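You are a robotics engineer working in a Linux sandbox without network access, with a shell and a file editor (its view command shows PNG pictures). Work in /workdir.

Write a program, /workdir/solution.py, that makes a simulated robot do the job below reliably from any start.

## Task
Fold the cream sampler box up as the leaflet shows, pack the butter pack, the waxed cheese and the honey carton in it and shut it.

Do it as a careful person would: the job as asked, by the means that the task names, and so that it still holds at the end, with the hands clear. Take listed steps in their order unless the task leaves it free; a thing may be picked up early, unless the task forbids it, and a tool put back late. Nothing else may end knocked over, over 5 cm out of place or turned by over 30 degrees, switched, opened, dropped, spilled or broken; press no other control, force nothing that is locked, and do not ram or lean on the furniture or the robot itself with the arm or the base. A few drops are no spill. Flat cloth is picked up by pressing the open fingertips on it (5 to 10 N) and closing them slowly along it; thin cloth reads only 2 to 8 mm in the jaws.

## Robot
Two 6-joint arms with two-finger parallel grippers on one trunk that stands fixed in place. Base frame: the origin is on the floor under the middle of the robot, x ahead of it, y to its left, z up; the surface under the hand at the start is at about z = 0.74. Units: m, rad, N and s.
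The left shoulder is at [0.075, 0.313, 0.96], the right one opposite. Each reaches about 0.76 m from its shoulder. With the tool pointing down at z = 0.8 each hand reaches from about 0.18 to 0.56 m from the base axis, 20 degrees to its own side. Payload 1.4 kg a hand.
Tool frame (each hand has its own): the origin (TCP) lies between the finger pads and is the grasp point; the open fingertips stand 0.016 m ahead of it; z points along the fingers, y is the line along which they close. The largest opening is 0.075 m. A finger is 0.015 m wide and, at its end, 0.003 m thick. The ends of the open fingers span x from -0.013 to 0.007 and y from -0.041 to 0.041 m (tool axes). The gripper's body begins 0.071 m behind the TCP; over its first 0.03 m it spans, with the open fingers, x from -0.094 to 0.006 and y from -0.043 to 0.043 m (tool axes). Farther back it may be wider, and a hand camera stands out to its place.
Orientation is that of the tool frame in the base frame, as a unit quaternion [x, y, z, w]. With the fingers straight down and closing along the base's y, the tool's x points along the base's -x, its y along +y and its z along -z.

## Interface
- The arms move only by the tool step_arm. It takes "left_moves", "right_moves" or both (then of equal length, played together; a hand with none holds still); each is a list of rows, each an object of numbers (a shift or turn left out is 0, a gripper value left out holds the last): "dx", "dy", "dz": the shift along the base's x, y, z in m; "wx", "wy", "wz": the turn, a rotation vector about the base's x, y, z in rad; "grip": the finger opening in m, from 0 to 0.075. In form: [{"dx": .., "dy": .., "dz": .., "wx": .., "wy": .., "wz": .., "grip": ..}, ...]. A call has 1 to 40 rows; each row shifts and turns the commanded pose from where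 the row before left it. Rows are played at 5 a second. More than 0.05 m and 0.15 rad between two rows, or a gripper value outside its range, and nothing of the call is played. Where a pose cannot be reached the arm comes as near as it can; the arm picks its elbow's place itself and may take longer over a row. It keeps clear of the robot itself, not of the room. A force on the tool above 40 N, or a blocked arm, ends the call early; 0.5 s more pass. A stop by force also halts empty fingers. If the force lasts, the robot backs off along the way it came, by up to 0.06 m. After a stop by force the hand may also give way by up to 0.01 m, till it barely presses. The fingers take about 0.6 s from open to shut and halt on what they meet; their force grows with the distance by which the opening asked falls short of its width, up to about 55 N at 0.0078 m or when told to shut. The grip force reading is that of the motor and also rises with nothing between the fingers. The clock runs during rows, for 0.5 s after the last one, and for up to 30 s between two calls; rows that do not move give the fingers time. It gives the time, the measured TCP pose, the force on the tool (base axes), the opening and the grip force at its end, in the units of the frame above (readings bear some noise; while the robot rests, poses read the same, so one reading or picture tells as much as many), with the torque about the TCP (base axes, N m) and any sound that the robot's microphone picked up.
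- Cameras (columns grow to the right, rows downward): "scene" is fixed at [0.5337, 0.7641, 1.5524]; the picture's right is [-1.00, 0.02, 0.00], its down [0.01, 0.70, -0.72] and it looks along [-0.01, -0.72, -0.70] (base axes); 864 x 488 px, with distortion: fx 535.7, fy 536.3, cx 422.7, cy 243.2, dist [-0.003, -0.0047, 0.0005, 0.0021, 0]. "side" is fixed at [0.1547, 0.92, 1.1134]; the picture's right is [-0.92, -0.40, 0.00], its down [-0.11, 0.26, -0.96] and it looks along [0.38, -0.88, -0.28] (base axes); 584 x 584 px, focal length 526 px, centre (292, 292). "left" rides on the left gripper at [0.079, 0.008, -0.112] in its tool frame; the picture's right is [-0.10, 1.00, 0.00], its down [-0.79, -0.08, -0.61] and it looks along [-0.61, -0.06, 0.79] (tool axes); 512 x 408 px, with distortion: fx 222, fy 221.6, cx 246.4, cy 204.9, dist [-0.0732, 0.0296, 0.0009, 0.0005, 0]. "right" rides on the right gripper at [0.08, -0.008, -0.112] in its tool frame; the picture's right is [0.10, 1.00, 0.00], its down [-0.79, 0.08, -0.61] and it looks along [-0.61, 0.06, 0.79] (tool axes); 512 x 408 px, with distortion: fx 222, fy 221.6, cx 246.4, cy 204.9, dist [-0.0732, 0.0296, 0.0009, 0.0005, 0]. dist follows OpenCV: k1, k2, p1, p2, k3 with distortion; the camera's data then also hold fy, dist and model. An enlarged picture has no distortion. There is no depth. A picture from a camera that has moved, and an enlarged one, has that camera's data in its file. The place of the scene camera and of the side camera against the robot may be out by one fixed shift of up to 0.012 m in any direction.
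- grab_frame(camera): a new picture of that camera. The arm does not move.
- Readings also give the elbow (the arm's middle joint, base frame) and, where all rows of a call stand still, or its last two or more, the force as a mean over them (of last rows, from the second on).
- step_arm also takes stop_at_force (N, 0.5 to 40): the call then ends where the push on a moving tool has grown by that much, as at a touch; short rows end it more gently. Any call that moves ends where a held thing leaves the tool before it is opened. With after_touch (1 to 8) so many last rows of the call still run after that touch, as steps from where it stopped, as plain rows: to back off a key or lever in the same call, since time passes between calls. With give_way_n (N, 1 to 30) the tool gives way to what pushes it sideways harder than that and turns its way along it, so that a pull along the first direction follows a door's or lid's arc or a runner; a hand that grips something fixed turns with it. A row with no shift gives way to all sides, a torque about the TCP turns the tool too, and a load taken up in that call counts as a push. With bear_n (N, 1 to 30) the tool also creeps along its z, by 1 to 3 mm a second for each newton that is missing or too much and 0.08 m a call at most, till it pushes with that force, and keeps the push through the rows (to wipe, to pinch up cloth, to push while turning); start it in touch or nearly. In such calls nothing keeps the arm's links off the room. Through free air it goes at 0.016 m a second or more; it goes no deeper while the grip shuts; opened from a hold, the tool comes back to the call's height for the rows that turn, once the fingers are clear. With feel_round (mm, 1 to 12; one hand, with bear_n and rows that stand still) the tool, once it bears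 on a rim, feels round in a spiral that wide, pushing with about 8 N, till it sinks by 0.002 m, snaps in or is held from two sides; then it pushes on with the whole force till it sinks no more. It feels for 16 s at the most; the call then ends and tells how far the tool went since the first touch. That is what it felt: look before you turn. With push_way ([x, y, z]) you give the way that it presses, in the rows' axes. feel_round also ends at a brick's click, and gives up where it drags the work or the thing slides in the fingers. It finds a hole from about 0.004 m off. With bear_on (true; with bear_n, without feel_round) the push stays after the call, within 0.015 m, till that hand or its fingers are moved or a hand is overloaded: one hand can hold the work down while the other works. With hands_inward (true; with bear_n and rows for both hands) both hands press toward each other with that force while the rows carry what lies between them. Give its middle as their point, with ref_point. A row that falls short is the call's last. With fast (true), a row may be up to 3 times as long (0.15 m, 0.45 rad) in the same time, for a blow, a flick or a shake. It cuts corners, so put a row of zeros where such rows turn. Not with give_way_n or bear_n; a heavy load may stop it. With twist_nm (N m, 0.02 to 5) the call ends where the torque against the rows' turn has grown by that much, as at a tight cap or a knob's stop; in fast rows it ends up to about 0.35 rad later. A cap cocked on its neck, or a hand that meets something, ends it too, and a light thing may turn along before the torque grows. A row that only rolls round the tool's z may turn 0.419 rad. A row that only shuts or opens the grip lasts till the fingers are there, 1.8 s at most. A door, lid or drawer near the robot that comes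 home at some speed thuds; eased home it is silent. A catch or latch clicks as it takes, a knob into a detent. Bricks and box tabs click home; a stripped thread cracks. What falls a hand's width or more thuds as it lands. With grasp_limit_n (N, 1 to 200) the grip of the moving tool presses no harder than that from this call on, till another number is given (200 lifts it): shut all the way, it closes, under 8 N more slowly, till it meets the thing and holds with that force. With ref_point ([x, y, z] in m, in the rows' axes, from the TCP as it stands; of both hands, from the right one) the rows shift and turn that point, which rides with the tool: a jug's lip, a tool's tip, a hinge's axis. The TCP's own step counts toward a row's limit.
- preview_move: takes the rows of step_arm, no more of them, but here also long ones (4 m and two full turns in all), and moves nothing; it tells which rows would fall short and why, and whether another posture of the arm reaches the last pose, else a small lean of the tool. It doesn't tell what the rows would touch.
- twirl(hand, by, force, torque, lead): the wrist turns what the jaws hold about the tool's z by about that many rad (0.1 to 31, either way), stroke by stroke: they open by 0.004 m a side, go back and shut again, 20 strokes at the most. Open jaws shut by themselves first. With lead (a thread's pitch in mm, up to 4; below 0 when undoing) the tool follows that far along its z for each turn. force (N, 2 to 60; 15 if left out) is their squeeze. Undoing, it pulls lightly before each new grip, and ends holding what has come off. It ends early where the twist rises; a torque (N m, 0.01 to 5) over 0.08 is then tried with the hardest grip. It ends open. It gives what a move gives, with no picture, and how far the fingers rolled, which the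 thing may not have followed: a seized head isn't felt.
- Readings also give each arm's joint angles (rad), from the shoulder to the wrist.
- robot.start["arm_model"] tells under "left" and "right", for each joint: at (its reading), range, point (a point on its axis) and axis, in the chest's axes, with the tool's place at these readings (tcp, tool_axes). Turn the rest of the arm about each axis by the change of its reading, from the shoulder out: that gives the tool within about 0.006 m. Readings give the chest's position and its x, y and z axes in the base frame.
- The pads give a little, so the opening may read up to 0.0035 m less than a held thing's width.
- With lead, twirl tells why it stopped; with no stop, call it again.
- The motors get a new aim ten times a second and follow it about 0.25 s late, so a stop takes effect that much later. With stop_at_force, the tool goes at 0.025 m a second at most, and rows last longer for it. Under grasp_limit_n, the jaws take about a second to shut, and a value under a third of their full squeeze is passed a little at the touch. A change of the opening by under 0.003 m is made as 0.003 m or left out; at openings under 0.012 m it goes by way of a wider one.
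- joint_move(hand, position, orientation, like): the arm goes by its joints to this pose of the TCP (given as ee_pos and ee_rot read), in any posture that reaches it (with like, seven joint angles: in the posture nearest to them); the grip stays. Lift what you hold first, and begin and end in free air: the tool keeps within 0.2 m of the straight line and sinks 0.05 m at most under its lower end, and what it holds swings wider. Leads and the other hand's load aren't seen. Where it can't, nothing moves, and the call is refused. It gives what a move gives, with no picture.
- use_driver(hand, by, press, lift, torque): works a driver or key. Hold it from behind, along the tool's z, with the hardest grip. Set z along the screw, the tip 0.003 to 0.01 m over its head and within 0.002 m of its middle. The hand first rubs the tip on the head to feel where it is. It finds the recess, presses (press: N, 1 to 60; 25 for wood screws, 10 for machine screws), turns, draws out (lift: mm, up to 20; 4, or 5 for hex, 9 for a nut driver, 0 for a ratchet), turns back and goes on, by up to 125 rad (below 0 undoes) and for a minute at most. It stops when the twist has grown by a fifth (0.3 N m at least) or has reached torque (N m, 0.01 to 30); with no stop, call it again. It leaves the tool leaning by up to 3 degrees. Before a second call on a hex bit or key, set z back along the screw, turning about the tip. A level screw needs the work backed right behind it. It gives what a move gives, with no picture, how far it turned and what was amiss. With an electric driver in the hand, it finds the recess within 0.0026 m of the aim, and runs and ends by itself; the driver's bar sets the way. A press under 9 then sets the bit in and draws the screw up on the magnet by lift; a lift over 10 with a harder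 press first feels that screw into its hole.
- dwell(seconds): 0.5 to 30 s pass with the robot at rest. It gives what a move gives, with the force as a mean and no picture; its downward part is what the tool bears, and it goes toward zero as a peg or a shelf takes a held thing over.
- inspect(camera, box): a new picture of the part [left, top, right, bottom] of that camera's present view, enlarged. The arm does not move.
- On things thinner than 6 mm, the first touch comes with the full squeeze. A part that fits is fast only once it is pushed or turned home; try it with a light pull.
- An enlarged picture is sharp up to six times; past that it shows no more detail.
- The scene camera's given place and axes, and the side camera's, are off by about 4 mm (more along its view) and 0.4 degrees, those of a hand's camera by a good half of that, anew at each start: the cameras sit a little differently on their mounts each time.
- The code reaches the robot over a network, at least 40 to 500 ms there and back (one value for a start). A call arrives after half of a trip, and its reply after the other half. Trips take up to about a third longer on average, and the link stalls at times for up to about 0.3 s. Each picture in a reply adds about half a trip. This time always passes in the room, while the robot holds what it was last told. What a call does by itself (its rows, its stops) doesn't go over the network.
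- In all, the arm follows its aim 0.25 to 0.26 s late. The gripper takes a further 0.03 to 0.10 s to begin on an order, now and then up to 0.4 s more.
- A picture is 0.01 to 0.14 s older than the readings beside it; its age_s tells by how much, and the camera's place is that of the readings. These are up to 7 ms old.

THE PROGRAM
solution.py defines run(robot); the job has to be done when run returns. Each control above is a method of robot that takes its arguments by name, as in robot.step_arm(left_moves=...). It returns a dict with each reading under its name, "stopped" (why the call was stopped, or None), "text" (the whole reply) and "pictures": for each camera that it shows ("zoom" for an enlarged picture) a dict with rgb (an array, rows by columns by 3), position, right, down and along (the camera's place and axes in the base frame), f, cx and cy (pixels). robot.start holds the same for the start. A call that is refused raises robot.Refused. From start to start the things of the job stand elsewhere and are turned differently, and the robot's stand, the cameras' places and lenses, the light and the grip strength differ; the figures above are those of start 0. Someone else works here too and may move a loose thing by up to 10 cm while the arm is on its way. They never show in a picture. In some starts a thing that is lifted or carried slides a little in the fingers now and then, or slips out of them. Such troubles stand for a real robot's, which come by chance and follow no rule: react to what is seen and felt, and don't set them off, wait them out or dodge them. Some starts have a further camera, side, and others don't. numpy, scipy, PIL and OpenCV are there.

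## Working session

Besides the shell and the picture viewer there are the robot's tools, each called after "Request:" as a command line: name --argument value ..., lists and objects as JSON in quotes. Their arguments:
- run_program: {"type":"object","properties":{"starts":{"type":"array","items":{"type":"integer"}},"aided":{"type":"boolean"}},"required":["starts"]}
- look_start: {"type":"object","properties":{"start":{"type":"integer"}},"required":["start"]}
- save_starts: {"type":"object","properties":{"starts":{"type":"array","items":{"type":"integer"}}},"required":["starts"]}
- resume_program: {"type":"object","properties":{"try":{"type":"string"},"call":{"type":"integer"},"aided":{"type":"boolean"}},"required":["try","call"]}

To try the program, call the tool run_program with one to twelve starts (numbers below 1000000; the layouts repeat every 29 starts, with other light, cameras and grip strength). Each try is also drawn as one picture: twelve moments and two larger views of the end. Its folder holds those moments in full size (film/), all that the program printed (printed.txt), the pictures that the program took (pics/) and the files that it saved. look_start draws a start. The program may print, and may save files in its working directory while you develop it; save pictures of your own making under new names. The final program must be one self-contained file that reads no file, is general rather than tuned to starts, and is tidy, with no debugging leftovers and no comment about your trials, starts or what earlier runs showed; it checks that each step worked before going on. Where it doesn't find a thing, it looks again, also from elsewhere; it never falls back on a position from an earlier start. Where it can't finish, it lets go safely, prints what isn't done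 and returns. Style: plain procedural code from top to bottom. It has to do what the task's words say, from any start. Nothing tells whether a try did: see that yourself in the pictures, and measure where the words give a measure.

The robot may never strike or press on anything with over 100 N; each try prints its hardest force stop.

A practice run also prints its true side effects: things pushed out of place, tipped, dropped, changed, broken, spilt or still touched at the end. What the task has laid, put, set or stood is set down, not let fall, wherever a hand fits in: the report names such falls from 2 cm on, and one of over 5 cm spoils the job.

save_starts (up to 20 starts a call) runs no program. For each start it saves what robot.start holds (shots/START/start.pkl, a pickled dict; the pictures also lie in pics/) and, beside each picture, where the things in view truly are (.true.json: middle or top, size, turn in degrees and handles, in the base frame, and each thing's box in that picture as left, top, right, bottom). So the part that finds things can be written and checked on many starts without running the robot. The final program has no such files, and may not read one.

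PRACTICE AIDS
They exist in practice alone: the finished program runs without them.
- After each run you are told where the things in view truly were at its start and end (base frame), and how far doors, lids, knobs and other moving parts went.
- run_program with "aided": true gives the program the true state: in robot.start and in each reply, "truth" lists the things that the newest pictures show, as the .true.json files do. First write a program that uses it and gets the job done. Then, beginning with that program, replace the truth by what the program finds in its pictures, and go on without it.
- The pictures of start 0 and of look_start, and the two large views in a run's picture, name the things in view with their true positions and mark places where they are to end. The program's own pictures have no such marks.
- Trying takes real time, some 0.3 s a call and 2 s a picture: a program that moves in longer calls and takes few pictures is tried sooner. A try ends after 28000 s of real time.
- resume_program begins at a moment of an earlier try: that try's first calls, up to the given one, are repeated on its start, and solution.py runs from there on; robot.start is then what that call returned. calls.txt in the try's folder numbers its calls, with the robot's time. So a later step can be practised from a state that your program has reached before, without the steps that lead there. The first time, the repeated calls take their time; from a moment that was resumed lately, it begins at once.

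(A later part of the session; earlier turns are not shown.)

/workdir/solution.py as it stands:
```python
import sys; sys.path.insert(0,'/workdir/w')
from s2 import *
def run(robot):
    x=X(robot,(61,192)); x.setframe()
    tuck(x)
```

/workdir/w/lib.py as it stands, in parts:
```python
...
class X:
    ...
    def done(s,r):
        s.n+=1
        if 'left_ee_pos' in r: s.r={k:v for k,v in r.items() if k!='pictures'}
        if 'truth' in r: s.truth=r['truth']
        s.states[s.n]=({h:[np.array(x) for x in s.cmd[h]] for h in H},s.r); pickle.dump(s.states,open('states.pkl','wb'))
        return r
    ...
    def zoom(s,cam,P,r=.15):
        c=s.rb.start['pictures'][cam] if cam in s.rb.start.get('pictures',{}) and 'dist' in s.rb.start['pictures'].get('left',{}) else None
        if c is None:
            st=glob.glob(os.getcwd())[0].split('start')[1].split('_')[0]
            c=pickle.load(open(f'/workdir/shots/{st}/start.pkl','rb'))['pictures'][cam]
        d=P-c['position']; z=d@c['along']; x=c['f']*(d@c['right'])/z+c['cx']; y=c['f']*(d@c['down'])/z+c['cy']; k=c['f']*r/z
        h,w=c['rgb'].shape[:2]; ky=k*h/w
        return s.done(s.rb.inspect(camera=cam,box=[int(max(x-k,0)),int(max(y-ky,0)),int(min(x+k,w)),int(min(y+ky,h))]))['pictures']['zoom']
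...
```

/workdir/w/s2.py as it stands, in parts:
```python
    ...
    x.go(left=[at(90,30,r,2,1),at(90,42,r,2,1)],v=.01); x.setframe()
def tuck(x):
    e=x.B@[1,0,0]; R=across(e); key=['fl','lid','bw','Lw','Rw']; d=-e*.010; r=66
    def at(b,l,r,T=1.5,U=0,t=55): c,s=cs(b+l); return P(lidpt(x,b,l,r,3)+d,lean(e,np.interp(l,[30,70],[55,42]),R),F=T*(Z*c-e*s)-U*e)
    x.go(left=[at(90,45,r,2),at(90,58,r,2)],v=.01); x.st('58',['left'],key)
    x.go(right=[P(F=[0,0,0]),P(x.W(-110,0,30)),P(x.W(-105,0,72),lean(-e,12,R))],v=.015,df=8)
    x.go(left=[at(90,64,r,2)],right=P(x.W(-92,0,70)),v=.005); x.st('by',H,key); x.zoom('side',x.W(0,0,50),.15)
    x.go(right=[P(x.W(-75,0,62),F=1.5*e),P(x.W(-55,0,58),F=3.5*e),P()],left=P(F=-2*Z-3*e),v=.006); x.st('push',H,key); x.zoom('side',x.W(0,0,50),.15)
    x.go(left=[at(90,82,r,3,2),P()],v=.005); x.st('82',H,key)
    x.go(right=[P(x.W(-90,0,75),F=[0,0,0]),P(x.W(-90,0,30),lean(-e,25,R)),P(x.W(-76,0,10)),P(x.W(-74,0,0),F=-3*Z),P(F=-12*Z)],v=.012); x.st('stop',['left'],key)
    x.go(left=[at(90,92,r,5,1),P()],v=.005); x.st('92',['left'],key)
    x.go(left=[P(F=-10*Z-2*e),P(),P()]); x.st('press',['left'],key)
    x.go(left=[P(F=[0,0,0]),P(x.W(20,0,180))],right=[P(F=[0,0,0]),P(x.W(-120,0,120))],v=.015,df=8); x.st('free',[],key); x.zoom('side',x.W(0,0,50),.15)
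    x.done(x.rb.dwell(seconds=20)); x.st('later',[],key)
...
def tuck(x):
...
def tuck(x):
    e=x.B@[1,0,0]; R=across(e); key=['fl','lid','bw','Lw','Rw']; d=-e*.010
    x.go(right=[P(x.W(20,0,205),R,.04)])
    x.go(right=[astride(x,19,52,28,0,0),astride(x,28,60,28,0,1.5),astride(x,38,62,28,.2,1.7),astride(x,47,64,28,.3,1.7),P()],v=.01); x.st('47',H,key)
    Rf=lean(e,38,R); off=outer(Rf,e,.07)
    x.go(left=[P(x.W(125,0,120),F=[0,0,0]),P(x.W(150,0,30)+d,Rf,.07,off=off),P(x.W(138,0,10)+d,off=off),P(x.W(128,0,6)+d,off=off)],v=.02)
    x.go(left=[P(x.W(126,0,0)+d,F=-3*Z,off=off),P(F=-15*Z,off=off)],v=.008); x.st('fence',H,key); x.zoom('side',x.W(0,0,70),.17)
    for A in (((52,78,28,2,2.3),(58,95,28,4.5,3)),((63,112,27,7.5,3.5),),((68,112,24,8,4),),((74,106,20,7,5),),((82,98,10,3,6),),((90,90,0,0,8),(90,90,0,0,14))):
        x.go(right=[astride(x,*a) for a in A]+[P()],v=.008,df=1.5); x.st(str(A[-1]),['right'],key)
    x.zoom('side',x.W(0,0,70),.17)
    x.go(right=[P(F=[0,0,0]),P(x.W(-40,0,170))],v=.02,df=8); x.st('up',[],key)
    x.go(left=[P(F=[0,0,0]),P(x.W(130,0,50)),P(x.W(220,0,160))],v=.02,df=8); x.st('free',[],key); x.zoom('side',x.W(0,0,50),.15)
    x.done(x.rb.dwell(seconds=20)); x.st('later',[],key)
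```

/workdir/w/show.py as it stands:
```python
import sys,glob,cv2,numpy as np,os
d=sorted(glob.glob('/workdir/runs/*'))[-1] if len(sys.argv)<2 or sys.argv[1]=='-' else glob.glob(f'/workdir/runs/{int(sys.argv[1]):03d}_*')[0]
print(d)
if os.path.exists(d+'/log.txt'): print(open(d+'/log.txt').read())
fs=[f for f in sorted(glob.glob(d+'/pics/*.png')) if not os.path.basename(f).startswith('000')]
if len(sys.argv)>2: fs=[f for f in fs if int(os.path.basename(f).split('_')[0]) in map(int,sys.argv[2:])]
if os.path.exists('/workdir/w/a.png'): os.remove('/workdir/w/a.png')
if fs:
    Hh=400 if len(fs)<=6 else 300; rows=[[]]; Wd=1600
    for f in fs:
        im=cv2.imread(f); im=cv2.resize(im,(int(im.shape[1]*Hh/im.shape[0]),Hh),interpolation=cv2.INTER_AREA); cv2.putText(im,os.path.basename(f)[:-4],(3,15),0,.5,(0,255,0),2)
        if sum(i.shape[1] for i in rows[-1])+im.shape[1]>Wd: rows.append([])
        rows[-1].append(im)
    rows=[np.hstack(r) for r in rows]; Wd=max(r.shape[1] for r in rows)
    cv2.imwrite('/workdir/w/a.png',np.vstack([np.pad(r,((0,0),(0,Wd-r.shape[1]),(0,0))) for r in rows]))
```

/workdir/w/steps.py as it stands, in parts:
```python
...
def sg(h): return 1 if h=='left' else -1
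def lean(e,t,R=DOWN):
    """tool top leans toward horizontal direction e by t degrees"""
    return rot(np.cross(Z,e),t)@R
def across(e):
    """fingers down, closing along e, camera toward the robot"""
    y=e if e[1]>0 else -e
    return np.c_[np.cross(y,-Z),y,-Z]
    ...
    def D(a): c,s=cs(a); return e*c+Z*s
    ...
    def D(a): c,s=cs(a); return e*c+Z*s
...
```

Request:
resume_program --try "061_start0" --call 192 --aided true

```text
start 0: the program ran to its end; ended at 500 s after 16 calls; force stops 0; side effects: sampler lid is still touched; picture: runs/064_start0/film.png
truly, at the start (base frame, m): cream sampler box middle [0.39, 0.058, 0.741], turned -91.0 degrees; butter pack middle [0.53, 0.231, 0.756], turned 123.0 degrees; cream sampler box inside top [0.392, 0.058, 0.743], turned -91.0 degrees; waxed cheese middle [0.478, 0.353, 0.756], turned -108.0 degrees; honey carton middle [0.494, -0.32, 0.756], turned 81.0 degrees; cream sampler box right front ear middle [0.295, -0.067, 0.741], turned to -0.0 degrees (shut 90.0, open 0.0); cream sampler box right side middle [0.387, -0.069, 0.741], turned to 0.0 degrees (shut 90.0, open 0.0); cream sampler box front wall middle [0.298, 0.06, 0.741], turned to -0.0 degrees (shut 90.0, open 0.0); cream sampler box wall top middle [0.269, 0.061, 0.741], turned to -0.0 degrees (shut 90.0, open 0.0); cream sampler box right back ear middle [0.479, -0.07, 0.741], turned to 0.0 degrees (shut 90.0, open 0.0); cream sampler box inner wall middle [0.241, 0.061, 0.741], turned to -0.0 degrees (shut 90.0, open 0.0); cream sampler box back wall middle [0.482, 0.056, 0.741], turned to -0.0 degrees (shut 90.0, open 0.0); cream sampler box right lid wing middle [0.57, -0.061, 0.741], turned to 0.0 degrees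 (shut 90.0, open 0.0); cream sampler box left front ear middle [0.3, 0.187, 0.741], turned to -0.0 degrees (shut 90.0, open 0.0); cream sampler box left side middle [0.393, 0.185, 0.741], turned to 0.0 degrees (shut 90.0, open 0.0); cream sampler box lid middle [0.569, 0.055, 0.741], turned to -0.0 degrees (shut 90.0, open 0.0)
truly, at the end (base frame, m): cream sampler box middle [0.368, -0.107, 0.741], turned -1.0 degrees; butter pack middle [0.37, -0.1, 0.759], turned 85.0 degrees; waxed cheese middle [0.311, -0.101, 0.759], turned -125.0 degrees; honey carton middle [0.43, -0.105, 0.759], turned 89.0 degrees; cream sampler box lid flap middle [0.368, -0.083, 0.912], turned to 64.3 degrees (shut 90.0, open 0.0); cream sampler box lid middle [0.369, -0.044, 0.85], turned to 32.6 degrees (shut 90.0, open 0.0); cream sampler box left lid wing middle [0.274, -0.062, 0.847], turned to 97.4 degrees (shut 90.0, open 0.0); cream sampler box wall top middle [0.367, -0.171, 0.793], turned to 87.3 degrees (shut 90.0, open 0.0); cream sampler box back wall middle [0.369, -0.034, 0.766], turned to 74.1 degrees (shut 90.0, open 0.0); cream sampler box inner wall middle [0.367, -0.167, 0.768], turned to 91.9 degrees (shut 90.0, open 0.0); cream sampler box front wall middle [0.367, -0.174, 0.767], turned to 89.4 degrees (shut 90.0, open 0.0); cream sampler box left back ear middle [0.295, -0.046, 0.767], turned to 94.9 degrees (shut 90.0, open 0.0); cream sampler box right side middle [0.47, -0.108, 0.767], turned to 89.3 degrees (shut 90.0, open 0.0); cream sampler box left side middle [0.266, -0.106, 0.767], turned to 89.1 degrees (shut 90.0, open 0.0); cream sampler box left front ear middle [0.295, -0.17, 0.767], turned to 89.6 degrees (shut 90.0, open 0.0)
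truly, parts that move: cream sampler box right front ear turns from 90 (shut) to 0 (open) degrees: -0 at the start, -0 to -0 on the way, -0 at the end; cream sampler box right side turns from 90 (shut) to 0 (open) degrees: 0 at the start, 0 to 89.4 on the way, 89.3 at the end; cream sampler box front wall turns from 90 (shut) to 0 (open) degrees: -0 at the start, -0 to 89.8 on the way, 89.4 at the end; cream sampler box wall top turns from 90 (shut) to 0 (open) degrees: -0 at the start, -0 to 88.2 on the way, 87.3 at the end; cream sampler box right back ear turns from 90 (shut) to 0 (open) degrees: 0 at the start, 0 to 95 on the way, 94.9 at the end; cream sampler box inner wall turns from 90 (shut) to 0 (open) degrees: -0 at the start, -0 to 92.3 on the way, 91.9 at the end; cream sampler box back wall turns from 90 (shut) to 0 (open) degrees: -0 at the start, -0 to 90.7 on the way, 74.1 at the end; cream sampler box right lid wing turns from 90 (shut) to 0 (open) degrees: 0 at the start, 0 to 97 on the way, 96.9 at the end
```

```bash
cd /workdir; python w/show.py
```

```text
/workdir/runs/064_start0
194 47: box[0. 0.] 0 L tip[ 43.7   0.7 119.3] err[ 1.7 -0.6  1.1] F[-1.  -0.3  0. ] w0 R tip[-26.8  -0.5 126.2] err[-2.4  0.5  1.3] F[ 1.2 -0.6  1. ] w40 fl=71 lid=46 bw=91 Rw=97 Lw=98
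196 fence: box[0. 0.] 0 L tip[93.1  0.3 24.9] err[-4.7 -0.3 -3.4] F[ 0.2  0.5 18. ] w69 R tip[-26.8  -0.6 126.2] err[-2.4  0.6  1.3] F[ 0.9 -1.9  1.2] w40 fl=71 bw=91 lid=46 Lw=98 Rw=97
198 (58, 95, 28, 4.5, 3): box[0. 0.] 0 R tip[-11.6   0.1  94.9] err[-7.4 -0.1 -1.6] F[-3.1 -0.6  1.6] w56 fl=106 lid=55 bw=89 Lw=98 Rw=97
199 (63, 112, 27, 7.5, 3.5): box[-2. -0.] 0 R tip[28.2 -3.5 86.8] err[-37.2   3.5  -5.3] F[-2.2  2.4  1.2] w59 lid=28 bw=86 fl=110 Rw=97 Lw=98
200 (68, 112, 24, 8, 4): box[-3.  -0.1] 0 R tip[31.8 -4.3 86.2] err[-39.8   4.3 -11.7] F[-3.3  0.4  6.4] w65 lid=30 bw=84 fl=102 Rw=97 Lw=98
201 (74, 106, 20, 7, 5): box[-4.  -0.1] 0 R tip[23.2 -4.  80.9] err[-33.6   4.  -14.4] F[-6.1  3.9  9.2] w68 lid=35 bw=84 fl=97 Rw=97 Lw=98
202 (82, 98, 10, 3, 6): box[-4.  -0.1] 0 R tip[18.2 -5.9 78.7] err[-36.3   5.9 -18.9] F[-0.7  0.2 10.8] w69 lid=37 bw=84 fl=96 Rw=97 Lw=98
203 (90, 90, 0, 0, 14): box[-4.  -0.1] 0 R tip[15.8 -5.8 74.9] err[-38.    5.8 -22.1] F[ 0.3  2.3 20. ] w69 lid=39 bw=84 fl=96 Rw=97 Lw=98
205 up: box[-48.1   4.2] 0 fl=64 bw=74 lid=32 Lw=98 Rw=97
206 free: box[-48.1   4.2] 0 fl=64 lid=33 Lw=97 Rw=97 bw=74
208 later: box[-48.1   4.2] 0 fl=64 lid=33 Rw=97 Lw=97 bw=74
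```

View /workdir/w/a.png

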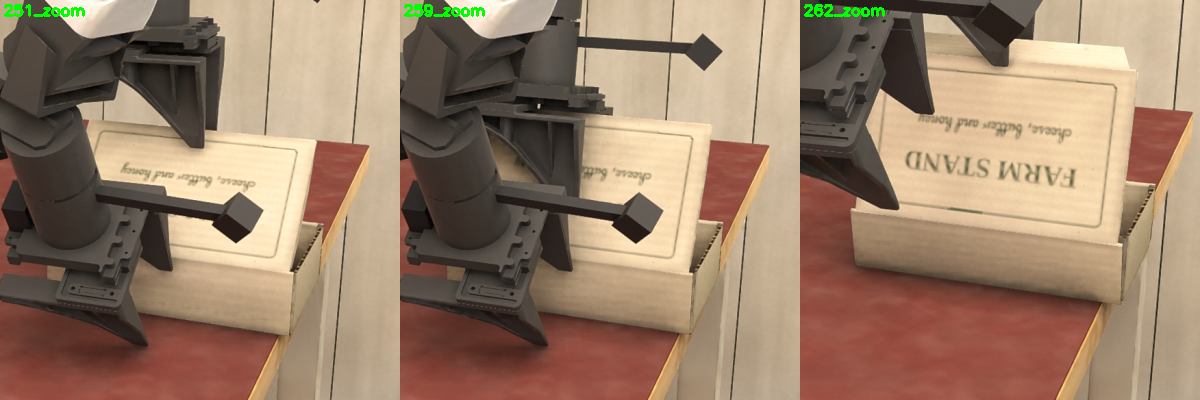

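```bash
cd /workdir; python - <<'E'
s=open('w/s2.py').read()
i=s.rindex('def tuck(x):')
t=s[i:]
t=t.replace("(((52,78,28,2,2.3),(58,95,28,4.5,3)),((63,112,27,7.5,3.5),),((68,112,24,8,4),),((74,106,20,7,5),),((82,98,10,3,6),),((90,90,0,0,8),(90,90,0,0,14)))","(((54,78,27,1.5,2.3),(60,92,27,2.8,3)),((65,106,25,3.8,3),),((70,108,23,4.3,3.5),),((76,104,18,4.3,4),),((82,98,10,2.5,5),),((90,90,0,0,8),(90,90,0,0,14)))")
open('w/s2.py','w').write(s[:i]+t)
E
```

```text
(no output)
```

Request:
resume_program --try "061_start0" --call 192 --aided true

```text
start 0: the program ran to its end; ended at 500 s after 16 calls; force stops 0; side effects: sampler flap is still touched; picture: runs/065_start0/film.png
truly, at the start (base frame, m): cream sampler box middle [0.39, 0.058, 0.741], turned -91.0 degrees; butter pack middle [0.53, 0.231, 0.756], turned 123.0 degrees; cream sampler box inside top [0.392, 0.058, 0.743], turned -91.0 degrees; waxed cheese middle [0.478, 0.353, 0.756], turned -108.0 degrees; honey carton middle [0.494, -0.32, 0.756], turned 81.0 degrees; cream sampler box right front ear middle [0.295, -0.067, 0.741], turned to -0.0 degrees (shut 90.0, open 0.0); cream sampler box right side middle [0.387, -0.069, 0.741], turned to 0.0 degrees (shut 90.0, open 0.0); cream sampler box front wall middle [0.298, 0.06, 0.741], turned to -0.0 degrees (shut 90.0, open 0.0); cream sampler box wall top middle [0.269, 0.061, 0.741], turned to -0.0 degrees (shut 90.0, open 0.0); cream sampler box right back ear middle [0.479, -0.07, 0.741], turned to 0.0 degrees (shut 90.0, open 0.0); cream sampler box inner wall middle [0.241, 0.061, 0.741], turned to -0.0 degrees (shut 90.0, open 0.0); cream sampler box back wall middle [0.482, 0.056, 0.741], turned to -0.0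 degrees (shut 90.0, open 0.0); cream sampler box right lid wing middle [0.57, -0.061, 0.741], turned to 0.0 degrees (shut 90.0, open 0.0); cream sampler box left front ear middle [0.3, 0.187, 0.741], turned to -0.0 degrees (shut 90.0, open 0.0); cream sampler box left side middle [0.393, 0.185, 0.741], turned to 0.0 degrees (shut 90.0, open 0.0); cream sampler box lid middle [0.569, 0.055, 0.741], turned to -0.0 degrees (shut 90.0, open 0.0)
truly, at the end (base frame, m): cream sampler box middle [0.372, -0.072, 0.741], turned -1.0 degrees; butter pack middle [0.374, -0.065, 0.759], turned 85.0 degrees; cream sampler box inside top [0.372, -0.071, 0.743], turned -1.0 degrees; waxed cheese middle [0.315, -0.067, 0.759], turned -125.0 degrees; honey carton middle [0.434, -0.071, 0.759], turned 89.0 degrees; cream sampler box lid flap middle [0.373, -0.053, 0.904], turned to 62.4 degrees (shut 90.0, open 0.0); cream sampler box lid middle [0.373, -0.008, 0.845], turned to 46.0 degrees (shut 90.0, open 0.0); cream sampler box wall top middle [0.371, -0.136, 0.793], turned to 87.3 degrees (shut 90.0, open 0.0); cream sampler box left lid wing middle [0.279, -0.025, 0.841], turned to 97.4 degrees (shut 90.0, open 0.0); cream sampler box inner wall middle [0.371, -0.132, 0.768], turned to 91.9 degrees (shut 90.0, open 0.0); cream sampler box front wall middle [0.371, -0.139, 0.767], turned to 89.4 degrees (shut 90.0, open 0.0); cream sampler box left side middle [0.271, -0.071, 0.767], turned to 89.1 degrees (shut 90.0, open 0.0); cream sampler box back wall middle [0.374, 0.005, 0.765], turned to 66.2 degrees (shut 90.0, open 0.0); cream sampler box right side middle [0.474, -0.074, 0.767], turned to 89.3 degrees (shut 90.0, open 0.0); cream sampler box left back ear middle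 [0.3, -0.01, 0.767], turned to 95.0 degrees (shut 90.0, open 0.0)
truly, parts that move: cream sampler box right front ear turns from 90 (shut) to 0 (open) degrees: -0 at the start, -0 to -0 on the way, -0 at the end; cream sampler box right side turns from 90 (shut) to 0 (open) degrees: 0 at the start, 0 to 89.4 on the way, 89.3 at the end; cream sampler box front wall turns from 90 (shut) to 0 (open) degrees: -0 at the start, -0 to 89.8 on the way, 89.4 at the end; cream sampler box wall top turns from 90 (shut) to 0 (open) degrees: -0 at the start, -0 to 88.2 on the way, 87.3 at the end; cream sampler box right back ear turns from 90 (shut) to 0 (open) degrees: 0 at the start, 0 to 95 on the way, 95 at the end; cream sampler box inner wall turns from 90 (shut) to 0 (open) degrees: -0 at the start, -0 to 92.3 on the way, 91.9 at the end; cream sampler box back wall turns from 90 (shut) to 0 (open) degrees: -0 at the start, -0 to 90.7 on the way, 66.2 at the end; cream sampler box right lid wing turns from 90 (shut) to 0 (open) degrees: 0 at the start, 0 to 97 on the way, 96.9 at the end
```

```bash
cd /workdir; python w/show.py
```

```text
/workdir/runs/065_start0
194 47: box[0. 0.] 0 L tip[ 43.7   0.7 119.3] err[ 1.7 -0.6  1.1] F[-1.  -0.3  0. ] w0 R tip[-26.8  -0.5 126.2] err[-2.4  0.5  1.3] F[ 1.2 -0.6  1. ] w40 fl=71 lid=46 bw=91 Rw=97 Lw=98
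196 fence: box[0. 0.] 0 L tip[93.   0.4 24.9] err[-4.6 -0.4 -3.4] F[ 0.1 -0.2 17.8] w69 R tip[-26.8  -0.6 126.2] err[-2.4  0.6  1.3] F[ 0.9 -1.9  1.2] w40 fl=71 bw=91 lid=46 Lw=98 Rw=97
198 (60, 92, 27, 2.8, 3): box[0. 0.] 0 R tip[-21.5  -0.1  94.1] err[-0.7  0.1 -3.3] F[-2.5 -1.2  2.4] w57 fl=87 bw=89 lid=59 Lw=98 Rw=97
199 (65, 106, 25, 3.8, 3): box[0. 0.] 0 R tip[-14.4   0.   85.1] err[-0.9 -0.  -5.1] F[-5.3  1.7  3.6] w60 fl=101 lid=63 bw=89 Lw=98 Rw=97
200 (70, 108, 23, 4.3, 3.5): box[0. 0.] 0 R tip[-8.2  0.  75.3] err[-3.5 -0.  -3.6] F[-5.9  1.5  3.9] w70 lid=66 fl=107 bw=89 Lw=98 Rw=97
201 (76, 104, 18, 4.3, 4): box[0. 0.] 0 R tip[-7.2 -0.1 72.6] err[-7.   0.1 -8.3] F[-3.8 -0.1  6.1] w70 lid=68 fl=111 bw=89 Lw=98 Rw=97
202 (82, 98, 10, 2.5, 5): box[0. 0.] 0 R tip[-10.1  -0.2  67.3] err[-8.4  0.2 -7.5] F[-2.  -1.2  7.7] w70 lid=73 fl=110 bw=89 Lw=98 Rw=97
203 (90, 90, 0, 0, 14): box[0. 0.] 0 R tip[-13.4   0.2  59.9] err[-8.8 -0.2 -7.1] F[-3.   0.9 15.5] w72 lid=79 fl=106 bw=89 Lw=98 Rw=97
205 up: box[0. 0.] 0 bw=89 lid=75 fl=98 Rw=97 Lw=98
206 free: box[-13.    0.8] 0 fl=62 lid=46 Lw=98 Rw=97 bw=67
208 later: box[-13.    0.8] 0 fl=62 lid=46 Lw=97 Rw=97 bw=66
```

View /workdir/w/a.png

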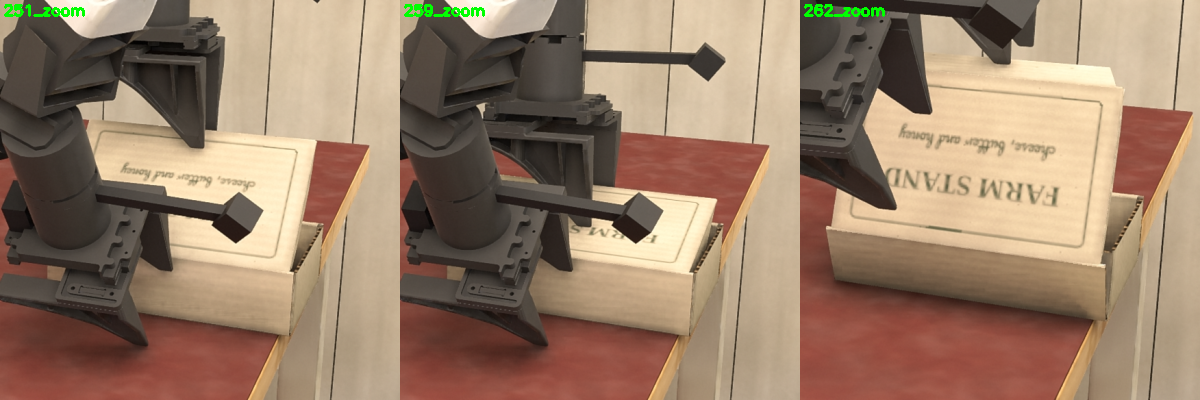

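```bash
cd /workdir; cat >> w/s2.py <<'E'
def press(x):
    e=x.B@[1,0,0]; R=across(e); key=['fl','lid','bw','Lw','Rw','Lbe','Rbe']
    x.go(right=[P(x.W(-35,0,120),lean(-e,10,R),0),P(x.W(-35,0,85))])
    x.go(right=[P(x.W(-40,0,55),F=-4*Z),P()],v=.008); x.st('4',['right'],key)
    x.go(right=[P(F=-12*Z),P(),P()]); x.st('12',['right'],key)
    x.go(right=[P(F=-25*Z),P(),P()]); x.st('25',['right'],key); x.zoom('side',x.W(0,0,50),.15)
    x.go(right=[P(F=[0,0,0]),P(x.W(-140,0,220))],v=.02,df=8); x.st('up',[],key)
    x.go(left=[P(F=[0,0,0]),P(x.W(130,0,50)),P(x.W(260,0,200))],v=.02,df=8); x.st('free',[],key); x.zoom('side',x.W(0,0,50),.15)
    x.done(x.rb.dwell(seconds=30)); x.st('later',[],key); x.zoom('scene',x.W(0,0,50),.18)
E
sed -i 's/(61,192)/(65,205)/; s/tuck(x)/press(x)/' solution.py
```

```text
(no output)
```

Request:
resume_program --try "065_start0" --call 205 --aided true

```text
start 0: the program ran to its end; ended at 521 s after 10 calls; force stops 0; side effects: none; picture: runs/066_start0/film.png
truly, at the start (base frame, m): cream sampler box middle [0.39, 0.058, 0.741], turned -91.0 degrees; butter pack middle [0.53, 0.231, 0.756], turned 123.0 degrees; cream sampler box inside top [0.392, 0.058, 0.743], turned -91.0 degrees; waxed cheese middle [0.478, 0.353, 0.756], turned -108.0 degrees; honey carton middle [0.494, -0.32, 0.756], turned 81.0 degrees; cream sampler box right front ear middle [0.295, -0.067, 0.741], turned to -0.0 degrees (shut 90.0, open 0.0); cream sampler box right side middle [0.387, -0.069, 0.741], turned to 0.0 degrees (shut 90.0, open 0.0); cream sampler box front wall middle [0.298, 0.06, 0.741], turned to -0.0 degrees (shut 90.0, open 0.0); cream sampler box wall top middle [0.269, 0.061, 0.741], turned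 to -0.0 degrees (shut 90.0, open 0.0); cream sampler box right back ear middle [0.479, -0.07, 0.741], turned to 0.0 degrees (shut 90.0, open 0.0); cream sampler box inner wall middle [0.241, 0.061, 0.741], turned to -0.0 degrees (shut 90.0, open 0.0); cream sampler box back wall middle [0.482, 0.056, 0.741], turned to -0.0 degrees (shut 90.0, open 0.0); cream sampler box right lid wing middle [0.57, -0.061, 0.741], turned to 0.0 degrees (shut 90.0, open 0.0); cream sampler box left front ear middle [0.3, 0.187, 0.741], turned to -0.0 degrees (shut 90.0, open 0.0); cream sampler box left side middle [0.393, 0.185, 0.741], turned to 0.0 degrees (shut 90.0, open 0.0); cream sampler box lid middle [0.569, 0.055, 0.741], turned to -0.0 degrees (shut 90.0, open 0.0)
truly, at the end (base frame, m): cream sampler box middle [0.373, -0.06, 0.741], turned -1.0 degrees; cream sampler box inside top [0.373, -0.058, 0.743], turned -1.0 degrees; cream sampler box wall top middle [0.372, -0.124, 0.793], turned to 87.3 degrees (shut 90.0, open 0.0); cream sampler box front wall middle [0.372, -0.127, 0.767], turned to 89.4 degrees (shut 90.0, open 0.0); cream sampler box inner wall middle [0.372, -0.12, 0.768], turned to 91.9 degrees (shut 90.0, open 0.0); cream sampler box lid flap middle [0.372, -0.115, 0.766], turned to 85.2 degrees (shut 90.0, open 0.0); cream sampler box right front ear middle [0.444, -0.125, 0.767], turned to 89.6 degrees (shut 90.0, open 0.0); cream sampler box lid middle [0.373, -0.053, 0.79], turned to 94.6 degrees (shut 90.0, open 0.0); cream sampler box left lid wing middle [0.278, -0.054, 0.771], turned to 97.5 degrees (shut 90.0, open 0.0); cream sampler box right lid wing middle [0.468, -0.057, 0.771], turned to 97.0 degrees (shut 90.0, open 0.0); cream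 sampler box left side middle [0.271, -0.058, 0.767], turned to 89.9 degrees (shut 90.0, open 0.0); cream sampler box right side middle [0.474, -0.062, 0.767], turned to 89.9 degrees (shut 90.0, open 0.0); cream sampler box back wall middle [0.374, 0.007, 0.767], turned to 87.9 degrees (shut 90.0, open 0.0); cream sampler box left back ear middle [0.301, 0.003, 0.767], turned to 91.7 degrees (shut 90.0, open 0.0)
truly, parts that move: cream sampler box right front ear turns from 90 (shut) to 0 (open) degrees: -0 at the start, -0 to 89.6 on the way, 89.6 at the end; cream sampler box right side turns from 90 (shut) to 0 (open) degrees: 0 at the start, 0 to 89.9 on the way, 89.9 at the end; cream sampler box front wall turns from 90 (shut) to 0 (open) degrees: -0 at the start, -0 to 89.8 on the way, 89.4 at the end; cream sampler box wall top turns from 90 (shut) to 0 (open) degrees: -0 at the start, -0 to 88.2 on the way, 87.3 at the end; cream sampler box right back ear turns from 90 (shut) to 0 (open) degrees: 0 at the start, 0 to 96.2 on the way, 94.5 at the end; cream sampler box inner wall turns from 90 (shut) to 0 (open) degrees: -0 at the start, -0 to 92.3 on the way, 91.9 at the end; cream sampler box back wall turns from 90 (shut) to 0 (open) degrees: -0 at the start, -0 to 90.7 on the way, 87.9 at the end; cream sampler box right lid wing turns from 90 (shut) to 0 (open) degrees: 0 at the start, 0 to 97 on the way, 97 at the end
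```

```bash
cd /workdir; python w/show.py
```

```text
/workdir/runs/066_start0
207 4: box[0. 0.] 0 R tip[-38.9  -0.2  52.7] err[-1.1  0.2  2.3] F[ 0.2 -0.5  2.2] w0 fl=89 bw=90 lid=91 Rbe=95 Lbe=95 Lw=98 Rw=97
208 12: box[0. 0.] 0 R tip[-40.6  -0.2  47.3] err[0.6 0.2 7.7] F[ 1.2 -0.9  6.7] w0 fl=88 bw=91 lid=92 Rbe=96 Lbe=96 Lw=98 Rw=97
209 25: box[0. 0.] 0 R tip[-41.1   0.3  45.3] err[ 1.1 -0.3  9.7] F[ 1.7 -1.3 19.6] w0 fl=88 bw=91 lid=92 Rbe=96 Lbe=96 Lw=98 Rw=97
211 up: box[0. 0.] 0 bw=89 Rbe=94 Lbe=95 lid=94 Rw=97 Lw=98 fl=86
212 free: box[-1. -0.] 0 fl=85 lid=95 Lw=98 Rw=97 bw=88 Lbe=92
214 later: box[-1. -0.] 0 fl=85 lid=95 Lw=98 Rw=97 bw=88 Lbe=92
```

View /workdir/w/a.png

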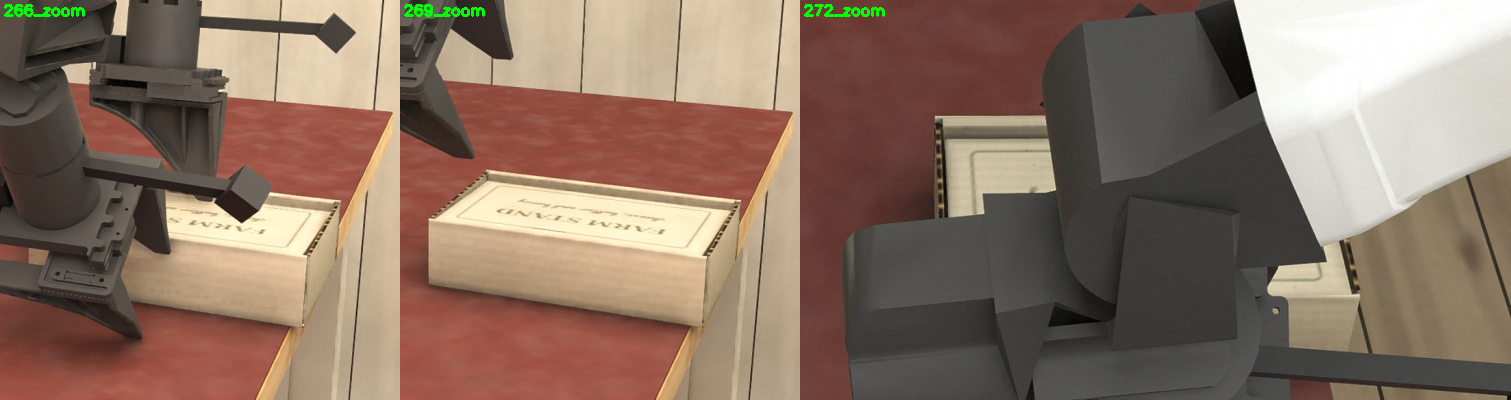

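```bash
cd /workdir
python - <<'E'
import pickle,json,glob,numpy as np,cv2
ims=[]
for s in range(20):
    d=pickle.load(open(f'shots/{s}/start.pkl','rb'))
    T={}
    for f in glob.glob(f'shots/{s}/pics/*.true.json'):
        j=json.load(open(f)); j=j if isinstance(j,list) else j.get('things',j)
        for t in j: T[t['name']]=t
    g=lambda n:(np.round(T[n]['centre'][:2],2).tolist() if n in T else None)
    b=T.get('cream sampler box',{})
    print(s,g('cream sampler box'),(b.get('yaw',0)+90),'B',g('butter pack'),'C',g('waxed cheese'),'H',g('honey carton'),'L',np.round(d['left_ee_pos'],2),'R',np.round(d['right_ee_pos'],2),'sc',np.round(d['pictures']['scene']['position'],1),'side' in d['pictures'])
    ims.append(cv2.resize(d['pictures']['scene']['rgb'][...,::-1],(400,226),interpolation=cv2.INTER_AREA))
print(d.keys()); print({k:(v if k!='rgb' else v.shape) for k,v in d['pictures']['left'].items()})
cv2.imwrite('w/a.png',np.vstack([np.hstack(ims[i:i+4]) for i in range(0,20,4)]))
E
cat w/fitk.py | head -60; cat w/geo.py | head -40
```

```text
0 [0.39, 0.06] -1.0 B [0.53, 0.23] C [0.48, 0.35] H [0.49, -0.32] L [0.23 0.49 1.01] R [ 0.32 -0.08  0.95] sc [0.5 0.8 1.6] True
1 [0.41, 0.06] 199.0 B [0.44, 0.31] C [0.26, 0.28] H [0.24, -0.26] L [0.31 0.25 0.95] R [ 0.27 -0.02  0.95] sc [ 0.1 -0.7  1.4] True
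2 [0.45, -0.07] 171.0 B [0.5, 0.14] C [0.38, 0.12] H [0.47, -0.43] L [0.32 0.09 0.95] R [ 0.33 -0.21  0.95] sc [ 0.6 -0.8  1.4] True
3 [0.43, 0.02] -13.0 B [0.47, 0.29] C [0.36, 0.31] H [0.29, -0.18] L [0.32 0.23 0.95] R [ 0.27 -0.05  0.95] sc [ 0.2 -0.7  1.4] True
4 [0.4, -0.1] -21.0 B [0.49, 0.11] C [0.26, 0.17] H [0.35, -0.39] L [0.33 0.07 0.95] R [ 0.32 -0.24  0.98] sc [ 0.4 -0.8  1.5] True
5 [0.44, 0.05] 7.0 B [0.51, 0.31] C [0.31, 0.25] H [0.39, -0.24] L [0.33 0.22 0.98] R [ 0.27 -0.03  0.95] sc [0.2 0.8 1.4] True
6 [0.44, -0.01] -38.0 B [0.44, 0.24] C [0.35, 0.25] H [0.56, -0.31] L [0.35 0.19 0.95] R [ 0.32 -0.09  0.95] sc [0.6 0.7 1.4] True
7 [0.28, -0.15] -21.0 B [0.5, 0.13] C [0.4, 0.1] H [0.43, -0.48] L [0.3  0.39 0.95] R [ 0.28 -0.27  1.01] sc [0.4 0.5 1.6] True
8 [0.52, -0.14] 245.0 B [0.51, 0.13] C [0.42, 0.19] H [0.55, -0.49] L [0.27 0.03 0.95] R [ 0.35 -0.27  0.95] sc [0.2 0.9 1.5] True
9 [0.48, 0.02] 160.0 B [0.45, 0.22] C [0.46, 0.35] H [0.44, -0.25] L [0.33 0.22 0.95] R [ 0.33 -0.07  0.95] sc [ 0.4 -0.5  1.6] True
10 [0.42, -0.03] 16.0 B [0.5, 0.18] C [0.26, 0.15] H [0.34, -0.35] L [0.3  0.14 0.98] R [ 0.26 -0.09  1.  ] sc [ 0.1 -0.6  1.5] True
11 [0.45, -0.02] 20.0 B [0.29, 0.18] C [0.47, 0.17] H [0.26, -0.38] L [0.3  0.14 1.01] R [ 0.35 -0.17  0.95] sc [-0.1  1.   2.1] True
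12 [0.44, -0.07] -10.0 B [0.48, 0.19] C [0.3, 0.18] H [0.41, -0.31] L [0.27 0.45 1.02] R [ 0.31 -0.13  0.95] sc [ 0.  -0.8  1.7] True
13 [0.3, -0.16] -4.0 B [0.53, 0.07] C [0.31, 0.08] H [0.53, -0.36] L [0.27 0.05 0.98] R [ 0.32 -0.24  1.  ] sc [ 0.3 -0.8  1.5] True
14 [0.4, -0.07] 20.0 B [0.48, 0.18] C [0.3, 0.25] H [0.41, -0.31] L [0.25 0.1  1.  ] R [ 0.31 -0.11  0.97] sc [0.6 0.7 1.3] True
15 [0.43, -0.12] 11.0 B [0.43, 0.16] C [0.32, 0.14] H [0.48, -0.33] L [0.32 0.08 0.95] R [ 0.32 -0.23  0.98] sc [ 0.5 -0.8  1.3] True
16 [0.43, -0.04] 219.0 B [0.42, 0.2] C [0.25, 0.19] H [0.45, -0.29] L [0.31 0.12 0.95] R [ 0.34 -0.19  0.95] sc [0.8 0.8 1.7] True
17 [0.35, -0.15] -23.0 B [0.51, 0.11] C [0.28, 0.14] H [0.24, -0.37] L [0.33 0.07 0.95] R [ 0.32 -0.23  1.02] sc [0.2 1.  1.5] True
18 [0.39, -0.05] 17.0 B [0.49, 0.24] C [0.48, 0.15] H [0.43, -0.39] L [0.34 0.51 0.95] R [ 0.29 -0.16  0.98] sc [0.1 0.8 2. ] True
19 [0.35, 0.1] 19.0 B [0.5, 0.36] C [0.25, 0.29] H [0.29, -0.14] L [0.28 0.28 0.95] R [ 0.27 -0.02  0.95] sc [0.3 1.  1.8] True
dict_keys(['stopped', 'text', 'time', 'left_ee_pos', 'left_ee_rot', 'left_contact_force', 'left_wrist_torque', 'left_width', 'left_finger_force', 'left_joint angles', 'left_elbow', 'right_ee_pos', 'right_ee_rot', 'right_contact_force', 'right_wrist_torque', 'right_width', 'right_finger_force', 'right_joint angles', 'right_elbow', 'chest position', 'chest axes', 'pictures', 'arm_model'])
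{'position': array([0.1974, 0.2897, 1.0635]), 'right': array([ 0.0965,  0.9953, -0.0065]), 'down': array([ 0.7873, -0.0723,  0.6123]), 'along': array([ 0.609 , -0.0642, -0.7906]), 'f': 222.0, 'cx': 246.4, 'cy': 204.9, 'fy': 221.6, 'dist': array([-0.0732,  0.0296,  0.0009,  0.0005,  0.    ]), 'model': 'radial', 'age_s': 0.04, 'rgb': (408, 512, 3)}
import sys,glob; sys.path.insert(0,'/workdir/w')
from kin import *
np.set_printoptions(precision=3,suppress=True,linewidth=200)
def jac(h,q):
    T,R=fk(h,q); Jm=np.zeros((6,6))
    for k in range(6):
        d=np.zeros(6); d[k]=1e-5; T2,R2=fk(h,q+d); Jm[:3,k]=(T2-T)/1e-5; Jm[3:,k]=Rot.from_matrix(R2@R.T).as_rotvec()/1e-5
    return Jm
D=[];T=[];E=[]
for f in sorted(glob.glob('/workdir/runs/*/states.pkl')):
    for n,(cmd,r) in pickle.load(open(f,'rb')).items():
        for h in ('left','right'):
            q=np.array(r[h+'_joint angles'])[J]; qc,e,_=ik(h,cmd[h][0],cmd[h][1],q)
            if e>1e-3: continue
            p,R=fk(h,q); E.append(np.r_[(p-r[h+'_ee_pos'])*1000,np.degrees(Rot.from_matrix(R@Rot.from_quat(r[h+'_ee_rot']).as_matrix().T).as_rotvec())])
            D.append(qc-q); T.append(-jac(h,q).T@np.r_[r[h+'_contact_force'],r[h+'_wrist_torque']])
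D=np.array(D);T=np.array(T); print(len(D),'fk err',np.std(E,0),np.mean(E,0))
for k in range(6):
    a=np.polyfit(T[:,k],D[:,k],1); print(k,'kp',1/a[0],'off',a[1],'res tau',np.std(T[:,k]-(D[:,k]-a[1])/a[0]),'range',D[:,k].min(),D[:,k].max())
for k in range(6):
    a=np.polyfit(D[:,k],T[:,k],1); print(k,a,np.std(T[:,k]-np.polyval(a,D[:,k])))
i=np.argsort(-np.abs(D[:,4]))[:24:2]; print(np.c_[D[i]*[80,80,80,10,10,10],T[i]].round(2))
import json,glob,numpy as np
acc={}
for i in range(20):
    th={}
    for f in glob.glob(f'shots/{i}/pics/*.true.json'):
        for t in json.load(open(f))['things']: th[t['name']]=t
    b=th['cream sampler box']
    ax=[t for n,t in th.items() if 'pivot' in t]
    a=np.radians(b['yaw']+90); c=np.array(b['centre'])
    if 'cream sampler box lid' in th:
        d=np.array(th['cream sampler box lid']['centre'])-c; a=np.arctan2(d[1],d[0])
    R=np.array([[np.cos(a),np.sin(a),0],[-np.sin(a),np.cos(a),0],[0,0,1]])
    for n,t in th.items():
        if 'pivot' in t:
            acc.setdefault(n,[]).append(np.r_[R@(np.array(t['centre'])-c),R@(np.array(t['pivot'])-c),R@(np.array(t.get('handles',[c])[0])-c)])
np.set_printoptions(precision=1,suppress=True,linewidth=200)
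for n,v in acc.items(): print(f'{n[18:]:18s}',len(v),np.mean(v,0)*1000)
```

View /workdir/w/a.png

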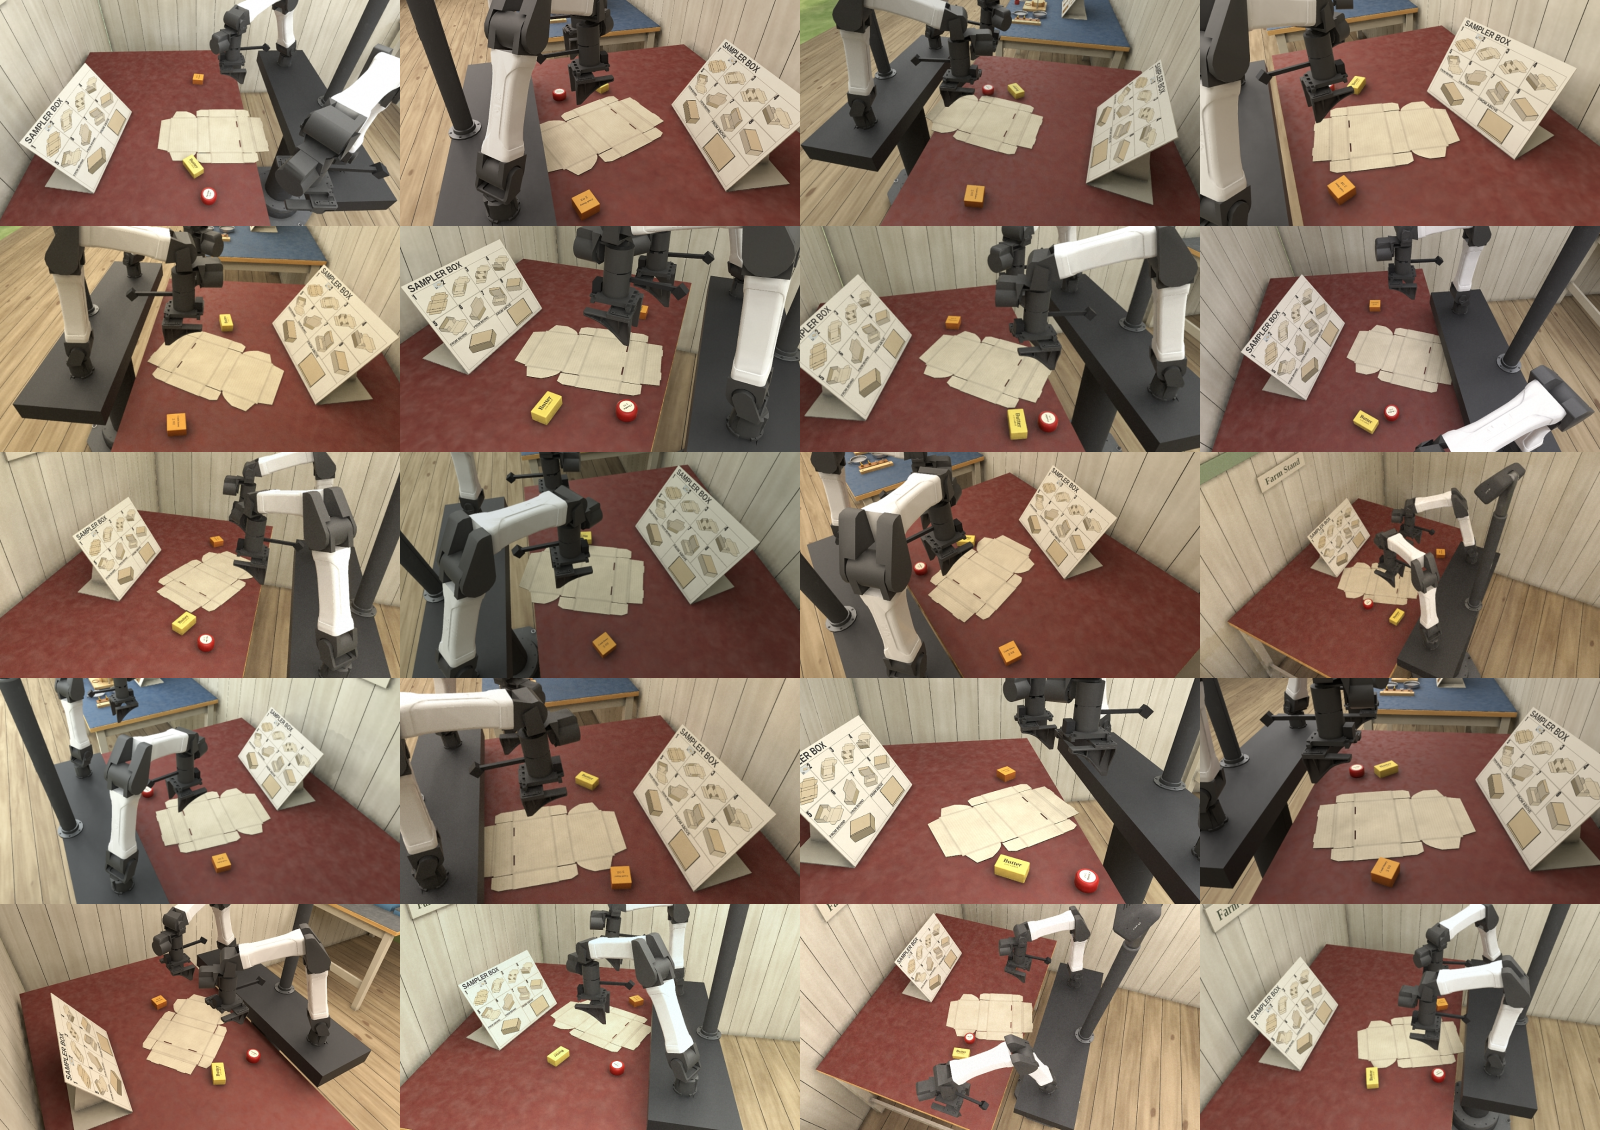

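```bash
cd /workdir; cat > solution.py <<'E'
import sys; sys.path.insert(0,'/workdir/w')
from s2 import *
def run(robot):
    x=X(robot); D=[]; rng=np.random.default_rng(1)
    def shot(c):
        r=x.done(robot.grab_frame(camera=c)); D.append((c,r['pictures'][c],{k:v for k,v in x.r.items()},x.truth,[np.array(a) for a in x.cmd[c]] if c in H else None))
    park=lambda h:P(np.array([.25,sg(h)*.5,.93]),DOWN,.075)
    x.go(left=park('left'),right=park('right'),v=.045); shot('scene')
    for h in H:
        s=sg(h)
        for (px,py,pz,t,yw,g) in ((.28,.3,.93,0,0,.075),(.25,.05,.92,0,0,.075),(.3,-.05,.80,0,0,0),(.42,.15,.80,0,0,0),(.3,.17,.80,10,0,.05),(.3,.17,.80,42,0,.07),(.3,-.03,.80,22,0,0),
                (.38,.05,.80,45,0,0),(.38,.25,.81,50,0,0),(.38,.1,.82,0,-70,.04),(.25,.1,.82,10,-130,.04),(.35,.1,.83,0,-30,.04),(.35,.1,.83,0,50,.04),(.47,.2,.81,0,0,.02),(.25,.05,.92,0,0,0)):
            try: x.go(**{h:[P(np.array([px,s*py,pz]),lean(np.array([0,s,0]),t,rz(s*yw)@DOWN),g),P(),P()]},v=.04)
            except RuntimeError: x.sync(h,np.array([.3,s*.2,.9]),DOWN); continue
            shot(h)
        x.go(**{h:park(h)},v=.045)
    pickle.dump(dict(D=D,arm=robot.start['arm_model'],chest=robot.start['chest position']),open('data.pkl','wb'))
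E
```

```text
(no output)
```

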